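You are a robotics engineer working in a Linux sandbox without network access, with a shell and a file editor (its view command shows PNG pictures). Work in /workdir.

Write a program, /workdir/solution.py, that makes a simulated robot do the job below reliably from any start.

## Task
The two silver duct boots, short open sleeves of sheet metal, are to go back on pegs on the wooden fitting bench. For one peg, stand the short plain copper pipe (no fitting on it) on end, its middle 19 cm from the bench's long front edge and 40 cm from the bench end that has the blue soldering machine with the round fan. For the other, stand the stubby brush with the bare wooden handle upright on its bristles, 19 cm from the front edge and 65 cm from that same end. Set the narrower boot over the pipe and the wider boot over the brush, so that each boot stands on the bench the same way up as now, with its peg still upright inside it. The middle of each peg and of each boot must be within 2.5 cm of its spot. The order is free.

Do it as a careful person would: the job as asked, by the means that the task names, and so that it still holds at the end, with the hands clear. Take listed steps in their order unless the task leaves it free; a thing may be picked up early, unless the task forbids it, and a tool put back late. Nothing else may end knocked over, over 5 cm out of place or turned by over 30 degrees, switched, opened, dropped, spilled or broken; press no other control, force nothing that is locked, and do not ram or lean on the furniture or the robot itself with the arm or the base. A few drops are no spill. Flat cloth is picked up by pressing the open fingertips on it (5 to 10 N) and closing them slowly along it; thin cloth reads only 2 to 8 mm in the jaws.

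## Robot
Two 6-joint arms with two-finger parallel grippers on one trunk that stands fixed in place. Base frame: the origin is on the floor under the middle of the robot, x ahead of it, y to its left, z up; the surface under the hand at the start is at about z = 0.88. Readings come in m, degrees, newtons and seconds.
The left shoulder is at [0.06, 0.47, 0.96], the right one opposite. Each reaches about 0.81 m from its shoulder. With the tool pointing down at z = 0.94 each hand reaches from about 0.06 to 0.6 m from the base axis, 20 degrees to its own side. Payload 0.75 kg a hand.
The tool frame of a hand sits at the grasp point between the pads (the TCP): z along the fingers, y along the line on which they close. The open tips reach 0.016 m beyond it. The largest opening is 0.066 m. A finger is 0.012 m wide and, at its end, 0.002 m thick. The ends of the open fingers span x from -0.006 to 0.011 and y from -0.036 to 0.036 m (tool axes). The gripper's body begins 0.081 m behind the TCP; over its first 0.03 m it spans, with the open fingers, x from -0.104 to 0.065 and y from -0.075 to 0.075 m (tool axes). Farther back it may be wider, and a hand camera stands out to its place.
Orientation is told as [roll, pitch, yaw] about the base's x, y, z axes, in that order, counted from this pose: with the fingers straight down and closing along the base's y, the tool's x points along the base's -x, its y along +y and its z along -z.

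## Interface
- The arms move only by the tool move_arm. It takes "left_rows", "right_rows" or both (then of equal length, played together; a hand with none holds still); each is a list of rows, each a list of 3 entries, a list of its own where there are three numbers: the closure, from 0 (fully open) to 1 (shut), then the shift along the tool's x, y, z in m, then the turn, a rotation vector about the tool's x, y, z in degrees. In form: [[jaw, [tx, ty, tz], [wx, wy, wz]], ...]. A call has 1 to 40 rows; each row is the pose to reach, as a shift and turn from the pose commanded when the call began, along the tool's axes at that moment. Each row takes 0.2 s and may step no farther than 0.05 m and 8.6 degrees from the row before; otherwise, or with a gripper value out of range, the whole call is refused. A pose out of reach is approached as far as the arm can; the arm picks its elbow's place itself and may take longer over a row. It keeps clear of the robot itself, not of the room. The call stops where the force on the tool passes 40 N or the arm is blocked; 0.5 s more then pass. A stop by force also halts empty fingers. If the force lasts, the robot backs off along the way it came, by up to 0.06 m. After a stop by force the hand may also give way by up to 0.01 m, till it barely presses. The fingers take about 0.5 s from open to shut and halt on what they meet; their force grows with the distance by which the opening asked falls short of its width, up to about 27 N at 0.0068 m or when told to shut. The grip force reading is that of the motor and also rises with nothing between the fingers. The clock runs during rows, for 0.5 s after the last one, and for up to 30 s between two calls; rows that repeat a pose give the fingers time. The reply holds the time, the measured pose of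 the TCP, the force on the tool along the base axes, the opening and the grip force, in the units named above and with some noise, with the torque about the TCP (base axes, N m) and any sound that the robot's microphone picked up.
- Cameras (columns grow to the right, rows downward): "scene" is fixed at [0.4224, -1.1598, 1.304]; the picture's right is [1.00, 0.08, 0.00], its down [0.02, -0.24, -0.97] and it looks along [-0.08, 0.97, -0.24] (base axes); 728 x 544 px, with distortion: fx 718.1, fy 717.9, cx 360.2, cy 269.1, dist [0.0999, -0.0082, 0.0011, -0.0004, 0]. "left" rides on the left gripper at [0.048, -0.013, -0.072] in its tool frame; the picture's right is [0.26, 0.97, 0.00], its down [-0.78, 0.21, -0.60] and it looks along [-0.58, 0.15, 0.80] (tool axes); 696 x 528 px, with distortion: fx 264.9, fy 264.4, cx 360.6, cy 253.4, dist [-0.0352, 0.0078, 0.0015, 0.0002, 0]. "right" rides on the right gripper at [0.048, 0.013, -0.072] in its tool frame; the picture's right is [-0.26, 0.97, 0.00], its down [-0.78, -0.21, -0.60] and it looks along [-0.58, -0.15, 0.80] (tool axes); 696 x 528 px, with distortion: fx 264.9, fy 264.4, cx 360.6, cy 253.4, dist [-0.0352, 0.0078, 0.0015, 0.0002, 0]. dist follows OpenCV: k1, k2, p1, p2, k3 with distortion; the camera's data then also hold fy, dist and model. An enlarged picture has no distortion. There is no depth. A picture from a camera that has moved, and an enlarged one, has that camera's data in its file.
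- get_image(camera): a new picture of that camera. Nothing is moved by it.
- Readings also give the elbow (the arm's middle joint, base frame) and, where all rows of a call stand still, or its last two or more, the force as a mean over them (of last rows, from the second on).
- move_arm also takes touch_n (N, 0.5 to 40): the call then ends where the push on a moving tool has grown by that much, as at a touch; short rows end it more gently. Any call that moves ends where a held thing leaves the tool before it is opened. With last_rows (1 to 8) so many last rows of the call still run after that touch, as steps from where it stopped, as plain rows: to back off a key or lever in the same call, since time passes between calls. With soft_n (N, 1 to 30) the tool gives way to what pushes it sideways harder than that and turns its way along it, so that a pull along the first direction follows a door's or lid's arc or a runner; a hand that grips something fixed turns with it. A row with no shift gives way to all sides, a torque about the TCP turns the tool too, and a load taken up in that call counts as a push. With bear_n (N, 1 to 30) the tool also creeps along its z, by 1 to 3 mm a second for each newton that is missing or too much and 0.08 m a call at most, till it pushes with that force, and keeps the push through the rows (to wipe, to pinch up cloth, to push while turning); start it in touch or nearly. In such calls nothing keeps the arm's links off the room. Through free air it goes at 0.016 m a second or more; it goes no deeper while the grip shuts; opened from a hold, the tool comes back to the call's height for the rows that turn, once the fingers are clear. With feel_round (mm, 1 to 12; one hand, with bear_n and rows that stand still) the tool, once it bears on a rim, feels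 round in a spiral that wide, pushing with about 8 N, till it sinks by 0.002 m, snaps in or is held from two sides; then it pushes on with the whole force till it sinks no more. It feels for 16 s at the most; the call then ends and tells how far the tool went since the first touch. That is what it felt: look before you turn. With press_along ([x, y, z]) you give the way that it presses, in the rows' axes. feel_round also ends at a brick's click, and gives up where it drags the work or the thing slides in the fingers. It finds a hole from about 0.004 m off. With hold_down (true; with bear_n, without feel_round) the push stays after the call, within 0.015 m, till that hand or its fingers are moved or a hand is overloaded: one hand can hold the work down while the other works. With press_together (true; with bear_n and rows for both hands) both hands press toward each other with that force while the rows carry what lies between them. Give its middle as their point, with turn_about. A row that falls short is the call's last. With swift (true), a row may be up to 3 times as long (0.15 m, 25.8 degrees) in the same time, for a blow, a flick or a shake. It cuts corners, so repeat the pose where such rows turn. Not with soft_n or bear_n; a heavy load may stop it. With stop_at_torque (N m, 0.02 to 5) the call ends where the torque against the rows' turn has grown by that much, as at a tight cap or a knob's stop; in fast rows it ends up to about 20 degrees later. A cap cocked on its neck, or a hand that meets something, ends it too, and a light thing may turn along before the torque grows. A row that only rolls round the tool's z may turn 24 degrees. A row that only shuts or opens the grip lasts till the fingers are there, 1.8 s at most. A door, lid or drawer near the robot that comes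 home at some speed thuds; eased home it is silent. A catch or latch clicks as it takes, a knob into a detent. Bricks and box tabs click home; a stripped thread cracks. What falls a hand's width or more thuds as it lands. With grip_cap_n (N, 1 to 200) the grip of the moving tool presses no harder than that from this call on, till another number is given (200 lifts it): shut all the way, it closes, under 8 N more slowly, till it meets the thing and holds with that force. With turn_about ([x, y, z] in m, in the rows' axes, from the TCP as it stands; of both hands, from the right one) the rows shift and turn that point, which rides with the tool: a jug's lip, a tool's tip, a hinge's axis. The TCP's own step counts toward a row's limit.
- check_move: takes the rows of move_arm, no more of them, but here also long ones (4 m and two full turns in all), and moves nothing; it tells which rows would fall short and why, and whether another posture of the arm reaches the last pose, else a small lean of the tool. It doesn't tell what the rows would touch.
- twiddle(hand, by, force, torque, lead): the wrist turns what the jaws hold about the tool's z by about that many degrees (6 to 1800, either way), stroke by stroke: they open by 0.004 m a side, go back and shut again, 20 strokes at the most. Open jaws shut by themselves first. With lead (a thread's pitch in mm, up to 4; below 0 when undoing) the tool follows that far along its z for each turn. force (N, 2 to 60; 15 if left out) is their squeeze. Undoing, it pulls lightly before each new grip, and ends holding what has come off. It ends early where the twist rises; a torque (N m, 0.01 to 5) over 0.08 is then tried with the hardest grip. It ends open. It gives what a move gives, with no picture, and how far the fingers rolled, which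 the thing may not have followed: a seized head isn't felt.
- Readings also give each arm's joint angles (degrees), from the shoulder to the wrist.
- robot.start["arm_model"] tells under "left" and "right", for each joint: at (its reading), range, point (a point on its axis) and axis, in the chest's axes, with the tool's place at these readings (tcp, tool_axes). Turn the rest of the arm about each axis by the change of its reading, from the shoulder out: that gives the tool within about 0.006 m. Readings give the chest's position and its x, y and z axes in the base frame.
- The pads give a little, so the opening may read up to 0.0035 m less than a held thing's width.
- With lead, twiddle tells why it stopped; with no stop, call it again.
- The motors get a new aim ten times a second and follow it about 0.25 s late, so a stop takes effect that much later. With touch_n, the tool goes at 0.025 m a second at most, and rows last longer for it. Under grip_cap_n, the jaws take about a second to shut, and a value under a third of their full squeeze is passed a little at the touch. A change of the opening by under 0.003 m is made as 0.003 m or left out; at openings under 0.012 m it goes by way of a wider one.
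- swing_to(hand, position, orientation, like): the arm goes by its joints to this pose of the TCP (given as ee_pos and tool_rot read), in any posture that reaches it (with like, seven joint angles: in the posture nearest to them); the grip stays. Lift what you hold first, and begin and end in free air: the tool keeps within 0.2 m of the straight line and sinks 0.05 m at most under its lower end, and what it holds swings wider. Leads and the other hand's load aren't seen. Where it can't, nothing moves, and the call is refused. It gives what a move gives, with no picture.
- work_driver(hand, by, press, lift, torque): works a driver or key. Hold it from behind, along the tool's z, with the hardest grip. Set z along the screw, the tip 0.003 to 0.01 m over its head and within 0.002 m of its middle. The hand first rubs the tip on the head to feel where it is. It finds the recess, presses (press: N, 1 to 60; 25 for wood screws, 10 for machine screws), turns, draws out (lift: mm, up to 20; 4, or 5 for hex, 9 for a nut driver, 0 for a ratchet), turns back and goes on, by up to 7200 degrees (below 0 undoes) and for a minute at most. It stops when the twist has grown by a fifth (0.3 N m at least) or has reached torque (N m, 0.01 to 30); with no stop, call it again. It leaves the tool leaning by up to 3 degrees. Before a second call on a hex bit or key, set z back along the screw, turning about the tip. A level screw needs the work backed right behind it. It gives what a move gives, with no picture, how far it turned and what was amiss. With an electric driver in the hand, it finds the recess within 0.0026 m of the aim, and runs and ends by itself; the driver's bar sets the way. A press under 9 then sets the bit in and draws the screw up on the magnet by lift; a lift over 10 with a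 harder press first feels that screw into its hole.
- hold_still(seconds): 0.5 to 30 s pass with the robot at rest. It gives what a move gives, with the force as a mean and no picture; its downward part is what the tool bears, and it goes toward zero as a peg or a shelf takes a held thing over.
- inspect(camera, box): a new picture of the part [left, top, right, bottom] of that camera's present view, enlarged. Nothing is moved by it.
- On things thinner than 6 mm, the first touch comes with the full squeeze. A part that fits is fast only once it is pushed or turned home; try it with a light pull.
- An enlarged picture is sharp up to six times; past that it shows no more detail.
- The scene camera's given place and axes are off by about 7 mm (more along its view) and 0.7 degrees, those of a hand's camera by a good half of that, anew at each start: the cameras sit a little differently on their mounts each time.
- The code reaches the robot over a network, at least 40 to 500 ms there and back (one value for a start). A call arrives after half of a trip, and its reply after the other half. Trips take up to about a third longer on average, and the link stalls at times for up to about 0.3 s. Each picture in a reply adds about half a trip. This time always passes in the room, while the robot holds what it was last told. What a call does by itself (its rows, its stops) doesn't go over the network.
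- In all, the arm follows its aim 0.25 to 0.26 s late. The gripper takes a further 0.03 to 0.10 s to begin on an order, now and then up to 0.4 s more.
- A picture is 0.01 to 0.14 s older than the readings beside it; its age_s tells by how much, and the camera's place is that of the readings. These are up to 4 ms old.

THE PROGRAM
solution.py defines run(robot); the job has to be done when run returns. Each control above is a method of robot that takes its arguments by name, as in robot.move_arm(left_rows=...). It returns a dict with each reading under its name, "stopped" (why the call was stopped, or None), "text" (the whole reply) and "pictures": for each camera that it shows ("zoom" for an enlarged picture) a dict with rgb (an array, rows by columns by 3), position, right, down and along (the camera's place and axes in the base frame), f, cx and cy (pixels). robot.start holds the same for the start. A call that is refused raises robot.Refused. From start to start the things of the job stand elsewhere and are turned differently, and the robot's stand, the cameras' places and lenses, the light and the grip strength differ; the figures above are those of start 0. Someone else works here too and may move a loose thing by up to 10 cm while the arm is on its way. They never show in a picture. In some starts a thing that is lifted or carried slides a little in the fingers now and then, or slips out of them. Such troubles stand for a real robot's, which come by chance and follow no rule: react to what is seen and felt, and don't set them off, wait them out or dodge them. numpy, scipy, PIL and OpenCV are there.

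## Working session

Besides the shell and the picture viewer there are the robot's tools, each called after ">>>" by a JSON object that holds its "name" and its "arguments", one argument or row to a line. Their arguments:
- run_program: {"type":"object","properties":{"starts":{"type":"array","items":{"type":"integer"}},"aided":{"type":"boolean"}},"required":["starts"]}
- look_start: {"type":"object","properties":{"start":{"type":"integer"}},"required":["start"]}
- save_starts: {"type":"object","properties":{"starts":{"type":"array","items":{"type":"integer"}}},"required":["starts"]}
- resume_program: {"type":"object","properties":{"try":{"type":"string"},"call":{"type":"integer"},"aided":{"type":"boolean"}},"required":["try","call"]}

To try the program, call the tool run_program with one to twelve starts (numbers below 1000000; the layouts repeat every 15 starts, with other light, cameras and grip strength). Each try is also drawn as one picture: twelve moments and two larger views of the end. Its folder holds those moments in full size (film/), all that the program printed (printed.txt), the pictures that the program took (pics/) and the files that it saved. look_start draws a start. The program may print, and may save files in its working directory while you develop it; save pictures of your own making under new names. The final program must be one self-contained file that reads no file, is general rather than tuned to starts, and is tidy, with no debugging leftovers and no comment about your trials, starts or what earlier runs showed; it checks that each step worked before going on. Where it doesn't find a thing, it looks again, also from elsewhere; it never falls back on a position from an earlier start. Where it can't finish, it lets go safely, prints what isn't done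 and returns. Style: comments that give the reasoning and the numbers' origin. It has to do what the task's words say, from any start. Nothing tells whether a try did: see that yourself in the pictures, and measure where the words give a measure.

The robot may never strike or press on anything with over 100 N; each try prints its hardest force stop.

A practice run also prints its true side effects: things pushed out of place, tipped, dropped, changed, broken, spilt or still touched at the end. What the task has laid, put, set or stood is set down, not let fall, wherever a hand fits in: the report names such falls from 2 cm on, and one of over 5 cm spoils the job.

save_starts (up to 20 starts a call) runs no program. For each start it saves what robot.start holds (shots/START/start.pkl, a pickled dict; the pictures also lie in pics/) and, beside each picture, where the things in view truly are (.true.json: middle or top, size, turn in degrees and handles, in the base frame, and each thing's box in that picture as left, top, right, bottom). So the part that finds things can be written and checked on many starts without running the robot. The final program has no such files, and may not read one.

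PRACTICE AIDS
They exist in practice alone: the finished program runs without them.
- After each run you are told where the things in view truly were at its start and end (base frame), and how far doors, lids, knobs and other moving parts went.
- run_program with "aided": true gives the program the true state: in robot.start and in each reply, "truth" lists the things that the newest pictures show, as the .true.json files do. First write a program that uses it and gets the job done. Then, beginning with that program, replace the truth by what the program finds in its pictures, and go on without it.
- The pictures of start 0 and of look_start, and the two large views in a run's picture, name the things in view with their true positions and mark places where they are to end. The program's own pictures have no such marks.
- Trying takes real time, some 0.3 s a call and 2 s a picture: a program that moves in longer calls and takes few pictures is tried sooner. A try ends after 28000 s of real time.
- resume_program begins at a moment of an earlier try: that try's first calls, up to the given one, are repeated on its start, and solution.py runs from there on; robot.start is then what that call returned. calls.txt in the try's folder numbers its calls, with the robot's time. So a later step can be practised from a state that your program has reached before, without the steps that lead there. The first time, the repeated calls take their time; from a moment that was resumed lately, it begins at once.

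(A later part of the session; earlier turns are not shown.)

```bash
cd /workdir; grep -v settle runs/004_start1/printed.txt | sed -e 's/\["stopped.*//' -e 's/ q \[.*\]//' -e 's/; the commanded pose now.*//' -e 's/  */ /g' | cut -c1-190 | sed -n 9,125p
```

```text
 9.4 right travel pos [ 0.2989 -0.4516 1.1723] err [-1.1 -1.6 2.3] 0.8deg lag [ 3.8 1.5 -0.9] F [11.3 0.2 8.8] w 0.066 g 0.1 
 travel lowest 1.1499978299634852
 11.4 right travel pos [ 0.4117 -0.4237 1.151 ] err [-8.4 -3.7 1. ] 0.5deg lag [-4.7 -1.8 -0.3] F [-14.8 -3.6 -11.3] w 0.066 g 0.0 
 travel lowest 1.1507024958055108
 13.3 right park pos [ 0.3098 -0.4193 1.1578] err [ 9.7 0.7 -2.2] 0.2deg lag [ 5.1 -0.7 -1.8] F [11.8 1.7 8.9] w 0.066 g 0.0 
plan brush 0.32 left (15, 300) [67. 36. 59. -2. 70. 7.] [53. 24. 79. -6. 63. 25.]
 travel lowest 1.044955580109154
 18.2 left travel pos [ 0.2804 -0.0463 1.0472] err [-5.7 5. 2.2] 0.9deg lag [-0.3 3.9 4.2] F [-9.7 23.7 -7.9] w 0.066 g 0.0 
 truth brush_high {'centre': [0.29, -0.058, 0.922], 'yaw': -100.0, 'tilt': 0, 'foot_top_z': [0.88, 0.965]}
 19.9 left hover pos [ 0.2865 -0.0568 0.9985] err [-0.2 -4.5 3.4] 0.7deg lag [-0.6 -0.4 7.6] F [ 0.6 -6. 7.1] w 0.066 g 0.1 
 truth brush_hover {'centre': [0.29, -0.058, 0.922], 'yaw': -100.0, 'tilt': 0, 'foot_top_z': [0.88, 0.965]}
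 21.5 left hover pos [ 0.2878 -0.0542 0.9751] err [ 0.1 -0.2 -5.1] 0.2deg lag [-0.4 -0.6 2.5] F [ 0.4 -3.3 3.4] w 0.066 g 0.0 
 25.9 left down pos [ 0.2893 -0.0577 0.9585] err [-0.7 0.3 13. ] 1.1deg lag [0.5 0.4 8.2] F [ 2.1 -3.4 6. ] w 0.066 g 0.1 
 truth brush_around {'centre': [0.29, -0.058, 0.922], 'yaw': -100.0, 'tilt': 0, 'foot_top_z': [0.88, 0.965]}
 28.7 left grip pos [ 0.2891 -0.0587 0.9429] err [-0.3 -0.4 -0.9] 0.1deg lag [-0.3 -0.4 5.6] F [-1.9 2.4 3.6] w 0.0219 g 27.7 
 truth brush_gripped {'centre': [0.293, -0.057, 0.923], 'yaw': -99.0, 'tilt': 1, 'foot_top_z': [0.88, 0.966]}
 30.9 left lift pos [ 0.2888 -0.0576 0.9651] err [-0.3 1.1 -7.8] 0.7deg lag [-0.8 0.9 -2.2] F [-8.1 16.9 -6.8] w 0.0219 g 28.1 
 truth brush_lifted {'centre': [0.293, -0.055, 0.945], 'yaw': -99.0, 'tilt': 1, 'foot_top_z': [0.903, 0.988]}
 34.0 left carry pos [0.3867 0.0637 0.9593] err [ -0.8 -2.9 -13.1] 1.7deg lag [ -1.5 -2. -14.4] F [ 14.7 -18.5 1.3] w 0.0219 g 27.7 
 truth brush_over {'centre': [0.392, 0.069, 0.953], 'yaw': -69.0, 'tilt': 1, 'foot_top_z': [0.91, 0.996]}
 36.6 left lower pos [0.3883 0.067 0.9667] err [0.8 0.4 4.3] 0.4deg lag [-0.1 -1.4 -9.2] F [ 12.2 -15.7 3. ] w 0.0219 g 27.8 
 truth brush_low {'centre': [0.392, 0.07, 0.943], 'yaw': -69.0, 'tilt': 1, 'foot_top_z': [0.9, 0.986]}
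 40.5 left touch pos [0.3879 0.0661 0.9473] err [ 0.4 -0.5 16.9] 1.6deg lag [ 0.4 -0.7 9. ] F [ 1.1 -1.7 6.4] w 0.0219 g 27.9 
 truth brush_down {'centre': [0.391, 0.068, 0.927], 'yaw': -69.0, 'tilt': 2, 'foot_top_z': [0.884, 0.97]}
 43.4 left grip pos [0.3876 0.0662 0.9468] err [-0.3 0.1 -0.5] 0.1deg lag [ 0.1 -0.6 8.5] F [ 1.7 -1.1 1.3] w 0.0459 g 0.1 
 truth brush_open {'centre': [0.392, 0.067, 0.922], 'yaw': -69.0, 'tilt': 0, 'foot_top_z': [0.88, 0.965]}
 45.7 left away pos [0.3778 0.0733 0.9798] err [ 0.5 1.1 -25.8] 2.4deg lag [ 0.4 1.2 -17.4] F [ 0.6 0.3 -8.9] w 0.0459 g 0.1 
 47.1 left up pos [0.3771 0.0737 1.0518] err [-0.7 0.4 2. ] 0.2deg lag [ 1. 0.1 -15.4] F [-0.7 1.4 -7.8] w 0.0658 g 0.0 
 truth brush_after {'centre': [0.392, 0.067, 0.922], 'yaw': -69.0, 'tilt': 0, 'foot_top_z': [0.88, 0.965]}
 travel lowest 1.05196461098821
 50.6 left park pos [0.3037 0.4224 1.1631] err [3.6 2.5 3. ] 2.2deg lag [ 4.8 0.2 -4.2] F [11.2 -2.1 7.9] w 0.0658 g 0.1 
plan pipe 0.79 right (0.06, 65, np.float64(-0.0), 0) [37. 31. 82. 15. 88. 34.] [ 66. 25. 103. -67. 79. 126.]
 travel lowest 1.0330027517398364
 53.2 right travel pos [ 0.3549 -0.1837 1.0346] err [-5.1 -3.7 1.6] 1.1deg lag [ 0. -3.3 1.8] F [-16.1 -13.3 -7.9] w 0.066 g 0.1 
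 truth pipe_high {'centre': [0.355, -0.18, 0.893], 'yaw': 90.0, 'tilt': 90, 'foot_top_z': [0.88, 0.907]}
 55.1 right hover pos [ 0.3605 -0.1761 0.9476] err [0.5 3.9 4.6] 0.2deg lag [1.2 0.8 6.4] F [3.6 2.6 5.8] w 0.066 g 0.0 
 truth pipe_hover {'centre': [0.355, -0.18, 0.893], 'yaw': 90.0, 'tilt': 90, 'foot_top_z': [0.88, 0.907]}
 56.5 right hover pos [ 0.3591 -0.1788 0.9277] err [-0.9 1.2 -0.3] 0.3deg lag [0.5 2.1 6.1] F [2.3 2.1 6.3] w 0.066 g 0.1 
 57.9 right down pos [ 0.3601 -0.18 0.8981] err [0.1 0. 0.1] 0.4deg lag [0.9 2.4 6.2] F [4. 2. 6.2] w 0.066 g 0.1 
 truth pipe_around {'centre': [0.355, -0.18, 0.893], 'yaw': 90.0, 'tilt': 90, 'foot_top_z': [0.88, 0.907]}
 59.6 right grip pos [ 0.3598 -0.1804 0.8965] err [-0.3 -0.4 -1.6] 0.1deg lag [0.6 2. 4.6] F [2. 0.7 7.6] w 0.0271 g 28.7 
 truth pipe_gripped {'centre': [0.355, -0.182, 0.893], 'yaw': 91.0, 'tilt': 90, 'foot_top_z': [0.88, 0.907]}
 61.9 right lift pos [ 0.3571 -0.1828 0.9262] err [ -2.7 -2.4 -20.3] 2.6deg lag [ -2.4 -0.8 -15.7] F [-2.2 -0.7 -9.9] w 0.0271 g 28.0 
 truth pipe_lifted {'centre': [0.353, -0.185, 0.923], 'yaw': 91.0, 'tilt': 92, 'foot_top_z': [0.908, 0.939]}
 66.6 right carry pos [ 0.3882 -0.1769 1.0097] err [ 0.5 0. 19.9] 2.6deg lag [-0. 0.4 3.2] F [1.4 2. 3.6] w 0.0271 g 28.3 
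 truth pipe_over {'centre': [0.394, -0.18, 0.986], 'yaw': 61.0, 'tilt': 2, 'foot_top_z': [0.931, 1.042]}
 70.6 right lower pos [ 0.3868 -0.1774 0.9615] err [-0.9 -0.5 1.7] 0.4deg lag [0.4 0.5 5.8] F [1. 3.8 5. ] w 0.0271 g 28.3 
 truth pipe_low {'centre': [0.393, -0.179, 0.959], 'yaw': 61.0, 'tilt': 1, 'foot_top_z': [0.904, 1.015]}
 73.8 right touch pos [ 0.3894 -0.1759 0.9361] err [1.7 1. 8.3] 0.9deg lag [ 2.2 1.9 14.1] F [ 0.5 -1.9 -0.9] w 0.0271 g 27.8 stopped in row 9 (right hand): the force on the tool changed by 
 truth pipe_down {'centre': [0.396, -0.177, 0.935], 'yaw': 61.0, 'tilt': 0, 'foot_top_z': [0.88, 0.99]}
 76.0 right grip pos [ 0.3875 -0.1768 0.9345] err [-1.9 -0.9 -1.6] 1.2deg lag [ 0.3 1. 12.5] F [ 2.9 6.7 -2.3] w 0.0462 g 0.0 
 truth pipe_open {'centre': [0.396, -0.177, 0.935], 'yaw': 61.0, 'tilt': 0, 'foot_top_z': [0.88, 0.99]}
 78.3 right away pos [ 0.3471 -0.1568 0.9627] err [ 0.4 -3. -9.3] 1.6deg lag [ 0.7 -2. 3.2] F [ 0.4 -2.6 -8.1] w 0.0462 g 0.0 
 79.7 right up pos [ 0.3458 -0.156 1.0316] err [-1.3 0.8 -1.1] 0.3deg lag [0.2 0.8 2.2] F [ 1.6 -1.5 -7.2] w 0.066 g 0.0 
 truth pipe_after {'centre': [0.396, -0.177, 0.935], 'yaw': 61.0, 'tilt': 0, 'foot_top_z': [0.88, 0.99]}
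 travel lowest 1.0315170466268193
 84.0 right park pos [ 0.3002 -0.4254 1.1579] err [ 0.1 -5.4 -2.1] 1.9deg lag [ 2.2 -1.4 7.5] F [ 0.7 1.2 -7.8] w 0.066 g 0.1 
plan narrow 2.96 right (0, 30, 1) [ 30. -9. 120. 0. 69. 0.] [ 47. 13. 93. 0. 75. -28.]
 travel lowest 1.0600298636874232
 85.8 right travel pos [ 0.3098 -0.3253 1.0726] err [-1.2 -0.6 12.6] 1.3deg lag [-0.3 -1.7 20.4] F [ 2.3 -0.5 7.7] w 0.066 g 0.1 
 truth narrow_high {'centre': [0.336, -0.368, 0.925], 'yaw': -64.0, 'tilt': 0, 'foot_top_z': [0.88, 0.97]}
 87.5 right hover pos [ 0.3111 -0.3238 1.0108] err [0.1 0.9 0.8] 0.3deg lag [-0. 0.2 21.2] F [1.3 0.6 6.7] w 0.066 g 0.1 
 truth narrow_hover {'centre': [0.336, -0.368, 0.925], 'yaw': -64.0, 'tilt': 0, 'foot_top_z': [0.88, 0.97]}
 88.9 right hover pos [ 0.3113 -0.3241 0.9942] err [ 0.3 0.6 -0.8] 0.4deg lag [ 0.4 1.1 20.4] F [ 1.8 -0.1 6.8] w 0.04 g 0.1 
 90.4 right down pos [ 0.3104 -0.3245 0.9598] err [-0.6 0.2 -0.2] 0.1deg lag [ 0.3 1.7 20.1] F [1.5 1.9 6.9] w 0.04 g 0.0 
 truth narrow_around {'centre': [0.336, -0.368, 0.925], 'yaw': -64.0, 'tilt': 0, 'foot_top_z': [0.88, 0.97]}
 92.2 right grip pos [ 0.3104 -0.3251 0.9593] err [ 0. -0.6 -0.5] 0.1deg lag [ 0.3 1.1 19.6] F [1.3 0.3 7. ] w 0.0036 g 27.9 
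 truth narrow_gripped {'centre': [0.324, -0.374, 0.93], 'yaw': -80.0, 'tilt': 7, 'foot_top_z': [0.878, 0.982]}
 95.7 right lift pos [ 0.3118 -0.3246 1.0811] err [ 1.4 0.5 -13.2] 2.2deg lag [-0.2 0.1 6.5] F [ -0.4 1. -10.3] w 0.0034 g 27.5 
 truth narrow_lifted {'centre': [0.325, -0.375, 1.052], 'yaw': -79.0, 'tilt': 8, 'foot_top_z': [0.997, 1.106]}
 99.0 right carry pos [ 0.344 -0.1572 1.1011] err [-1.8 -2.2 11.8] 1.1deg lag [-1.4 -2. 16.2] F [-11.9 -14.4 -12.8] w 0.0034 g 27.6 
 truth narrow_over {'centre': [0.39, -0.18, 1.059], 'yaw': -34.0, 'tilt': 6, 'foot_top_z': [1.007, 1.11]}
 104.4 right lower pos [ 0.3459 -0.1543 0.9738] err [ 0.1 0.7 -0.5] 0.1deg lag [ 0.3 1.4 20.3] F [1. 1.9 5.6] w 0.0034 g 28.1 
 truth narrow_low {'centre': [0.39, -0.18, 0.943], 'yaw': -34.0, 'tilt': 5, 'foot_top_z': [0.892, 0.995]}
 106.7 right touch pos [ 0.3439 -0.1562 0.9598] err [-1.9 -1.2 17.5] 0.4deg lag [-1.4 0.6 37.8] F [ -9.6 -11.4 -5.9] w 0.0034 g 28.1 stopped in row 6 (right hand): the force on the tool chan
 truth narrow_down {'centre': [0.388, -0.182, 0.93], 'yaw': -34.0, 'tilt': 6, 'foot_top_z': [0.878, 0.982]}
 108.6 right grip pos [ 0.3443 -0.1566 0.9603] err [ 0.4 -0.4 0.5] 0.1deg lag [-1. 0.2 38.3] F [-3.5 -5.4 -2.8] w 0.0144 g 0.0 
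 truth narrow_open {'centre': [0.386, -0.184, 0.925], 'yaw': -37.0, 'tilt': 0, 'foot_top_z': [0.88, 0.97]}
 110.7 right away pos [ 0.3447 -0.1558 1.0066] err [ 0.4 0.8 -13.7] 1.8deg lag [-0.6 0.8 24.6] F [-0.3 -0.8 -8.6] w 0.0144 g 0.0 
 112.1 right up pos [ 0.3436 -0.1564 1.0805] err [-1.1 -0.6 3.9] 0.3deg lag [-0.3 1.6 28.5] F [-5.1 -4.4 -9.4] w 0.066 g 0.1 
 truth narrow_after {'centre': [0.386, -0.184, 0.925], 'yaw': -37.0, 'tilt': 0, 'foot_top_z': [0.88, 0.97]}
 travel lowest 1.0799027218990607
 115.0 right park pos [ 0.3039 -0.4214 1.1641] err [ 3.8 -1.4 4.1] 1.8deg lag [ 4.7 1.4 37.5] F [10.8 3.2 8.4] w 0.066 g 0.1 
plan wide 0.31 left (0, 315, -1) [ 47. -10. 120. 0. 69. 2.] [ 57. 24. 75. 0. 81. -33.]
 travel lowest 1.0600850941029643
 117.1 left travel pos [0.2521 0.2589 1.0653] err [-3.9 2.1 5.2] 0.4deg lag [0.1 0.8 3.7] F [ 0. -0.1 6.6] w 0.0658 g 0.1 
 truth wide_high {'centre': [0.309, 0.31, 0.925], 'yaw': 174.0, 'tilt': 0, 'foot_top_z': [0.88, 0.97]}
 118.8 left hover pos [0.2545 0.255 1.0099] err [-1.5 -2. -0.1] 0.4deg lag [-1.4 -2.1 3.6] F [ 0.4 -1.3 6.4] w 0.0658 g 0.0 
 truth wide_hover {'centre': [0.309, 0.31, 0.925], 'yaw': 174.0, 'tilt': 0, 'foot_top_z': [0.88, 0.97]}
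 120.1 left hover pos [0.2565 0.257 0.9953] err [0.5 0. 0.3] 0.1deg lag [-0.8 -2.4 3.9] F [-0.5 -1.3 7. ] w 0.0399 g 0.1 
 121.6 left down pos [0.2571 0.2573 0.9595] err [ 1.1 0.3 -0.5] 0.2deg lag [ 0.4 -2.6 3.4] F [ 0.3 -0.4 6.4] w 0.0399 g 0.1 
 truth wide_around {'centre': [0.309, 0.31, 0.925], 'yaw': 174.0, 'tilt': 0, 'foot_top_z': [0.88, 0.97]}
 123.4 left grip pos [0.2568 0.2577 0.9577] err [-0.3 0.4 -1.8] 0.1deg lag [ 0.1 -2.2 1.6] F [ 3.1 -4.9 11.9] w 0.0057 g 28.3 
 truth wide_gripped {'centre': [0.312, 0.309, 0.925], 'yaw': 171.0, 'tilt': 0, 'foot_top_z': [0.88, 0.97]}
 126.6 left lift pos [0.2574 0.2571 1.054 ] err [ 0.6 -0.6 -13.7] 1.9deg lag [ 0.5 -1.4 -12.1] F [ 1.4 -1.9 -9.8] w 0.0057 g 27.9 
 truth wide_lifted {'centre': [0.313, 0.308, 1.021], 'yaw': 170.0, 'tilt': 2, 'foot_top_z': [0.973, 1.07]}
 130.0 left carry pos [0.3134 0.0755 1.0806] err [-1.3 2.7 12.9] 1.3deg lag [-0.7 1.2 -2.3] F [-12.6 18.5 -13.3] w 0.0057 g 27.6 
 truth wide_over {'centre': [0.39, 0.068, 1.034], 'yaw': 125.0, 'tilt': 1, 'foot_top_z': [0.988, 1.08]}
 135.2 left lower pos [0.3147 0.0717 0.9687] err [ 0. -1.1 -9. ] 1.4deg lag [ 0.7 -2.1 -9.1] F [ 8.4 -11.7 2.5] w 0.0057 g 28.4 
 truth wide_low {'centre': [0.389, 0.072, 0.945], 'yaw': 125.0, 'tilt': 1, 'foot_top_z': [0.899, 0.991]}
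 139.8 left touch pos [0.3158 0.0734 0.9777] err [ 1.1 0.6 32. ] 0.4deg lag [-1.3 0.8 9. ] F [-0.7 1.7 -1.7] w 0.0057 g 28.2 stopped in row 3 (left hand): the force on the tool changed by as
 truth wide_down {'centre': [0.39, 0.071, 0.946], 'yaw': 125.0, 'tilt': 1, 'foot_top_z': [0.9, 0.992]}
 141.8 left grip pos [0.3149 0.0745 0.978 ] err [-0.9 1.1 0.3] 0.4deg lag [-2.2 1.9 9.3] F [-2.4 3.9 -1.3] w 0.0147 g 0.2 
 truth wide_open {'centre': [0.386, 0.064, 0.925], 'yaw': 125.0, 'tilt': 0, 'foot_top_z': [0.88, 0.97]}
 144.1 left away pos [0.3149 0.0745 1.0335] err [ 0. 0. -4.5] 0.2deg lag [-0.2 -0.4 4.9] F [-6. 9.8 -8. ] w 0.0147 g 0.1 
 145.5 left up pos [0.3129 0.077 1.1125] err [-2. 2.5 9. ] 0.9deg lag [ 0.3 -0.8 14. ] F [-12.2 21.1 -14. ] w 0.0658 g 0.1 
 truth wide_after {'centre': [0.386, 0.064, 0.925], 'yaw': 125.0, 'tilt': 0, 'foot_top_z': [0.88, 0.97]}
 travel lowest 1.1125920832812484
 148.8 left park pos [0.3058 0.4177 1.1562] err [ 5.7 -2.2 -3.9] 1.0deg lag [ 8.5 -4.1 20. ] F [11.3 -3.4 10.4] w 0.0658 g 0.1 
{'pipe': array([ 0.39, -0.18, 0.88]), 'brush': array([0.39, 0.07, 0.88]), 'narrow': array([ 0.39, -0.18, 0.88]), 'wide': array([0.39, 0.07, 0.88])}
```

View /workdir/runs/004_start1/film.png

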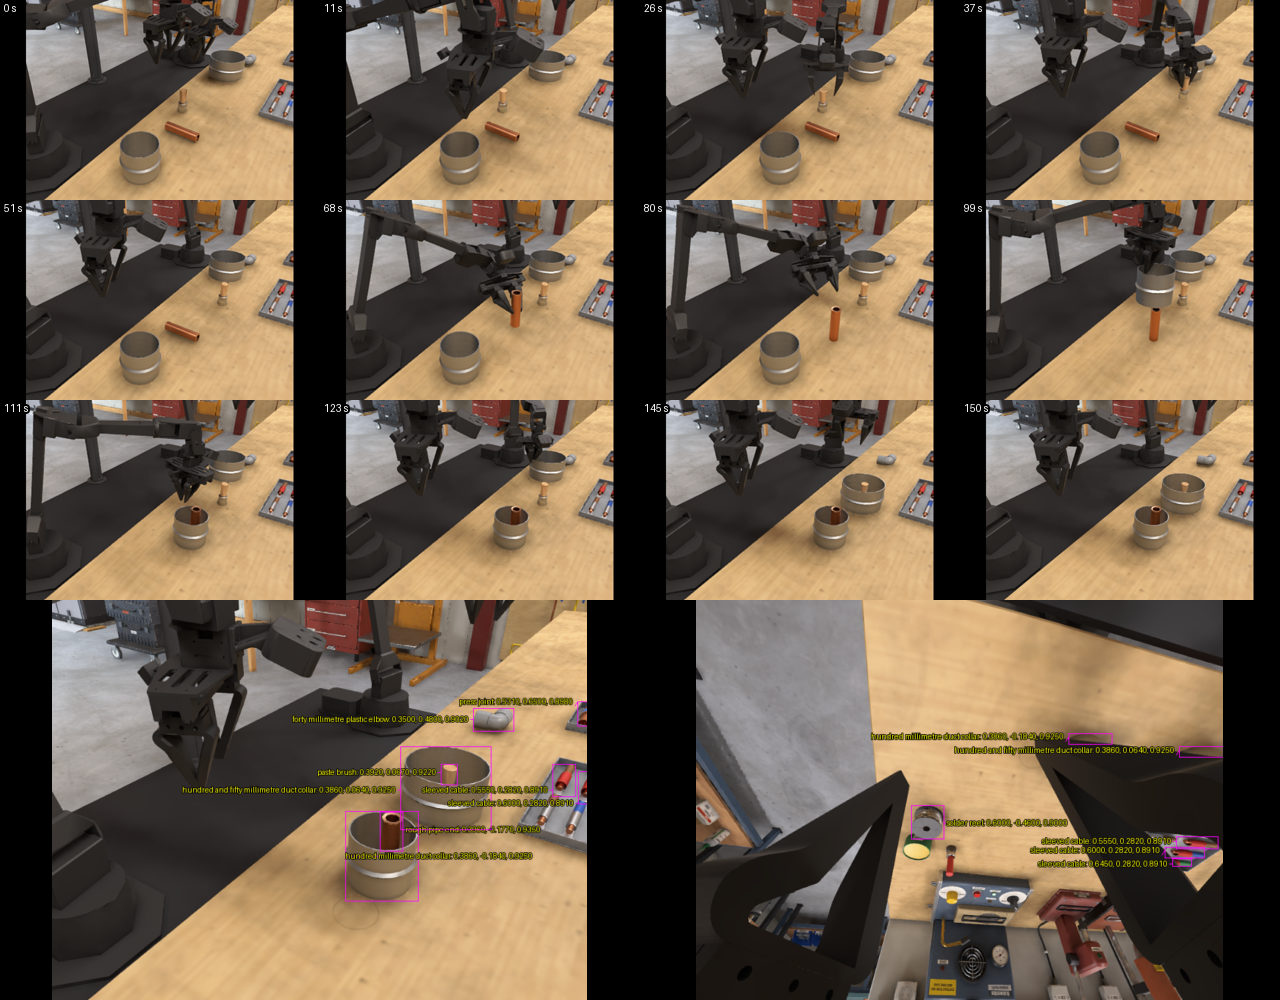

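```bash
cd /workdir; cat > dev/sheet.py <<'EOF'
import pickle,sys,numpy as np,cv2
def sheet(items,out,cols=4,scale=0.7):
    ims=[]
    for tag,rgb in items:
        im=cv2.resize(rgb,(int(696*scale),int(528*scale)),interpolation=cv2.INTER_AREA)[...,::-1].copy()
        cv2.putText(im,tag,(5,18),0,0.55,(0,0,0),3);cv2.putText(im,tag,(5,18),0,0.55,(0,255,0),1); ims.append(im)
    while len(ims)%cols: ims.append(ims[0]*0)
    cv2.imwrite(out,np.vstack([np.hstack(ims[i:i+cols]) for i in range(0,len(ims),cols)]))
if __name__=='__main__':
    L=pickle.load(open(sys.argv[1]+'/log.pkl','rb'))
    it=[(e[1]+' '+e[2],e[4]['pictures'][e[1]]['rgb']) for e in L if e[0]=='pic' and any(k in e[2] for k in sys.argv[2].split(','))]
    sheet(it,'/tmp/s.png')
EOF
python3 dev/sheet.py runs/004_start1 brush,pipe; cp /tmp/s.png /tmp/s1.png; python3 dev/sheet.py runs/004_start1 narrow,wide
```

```text
(no output)
```

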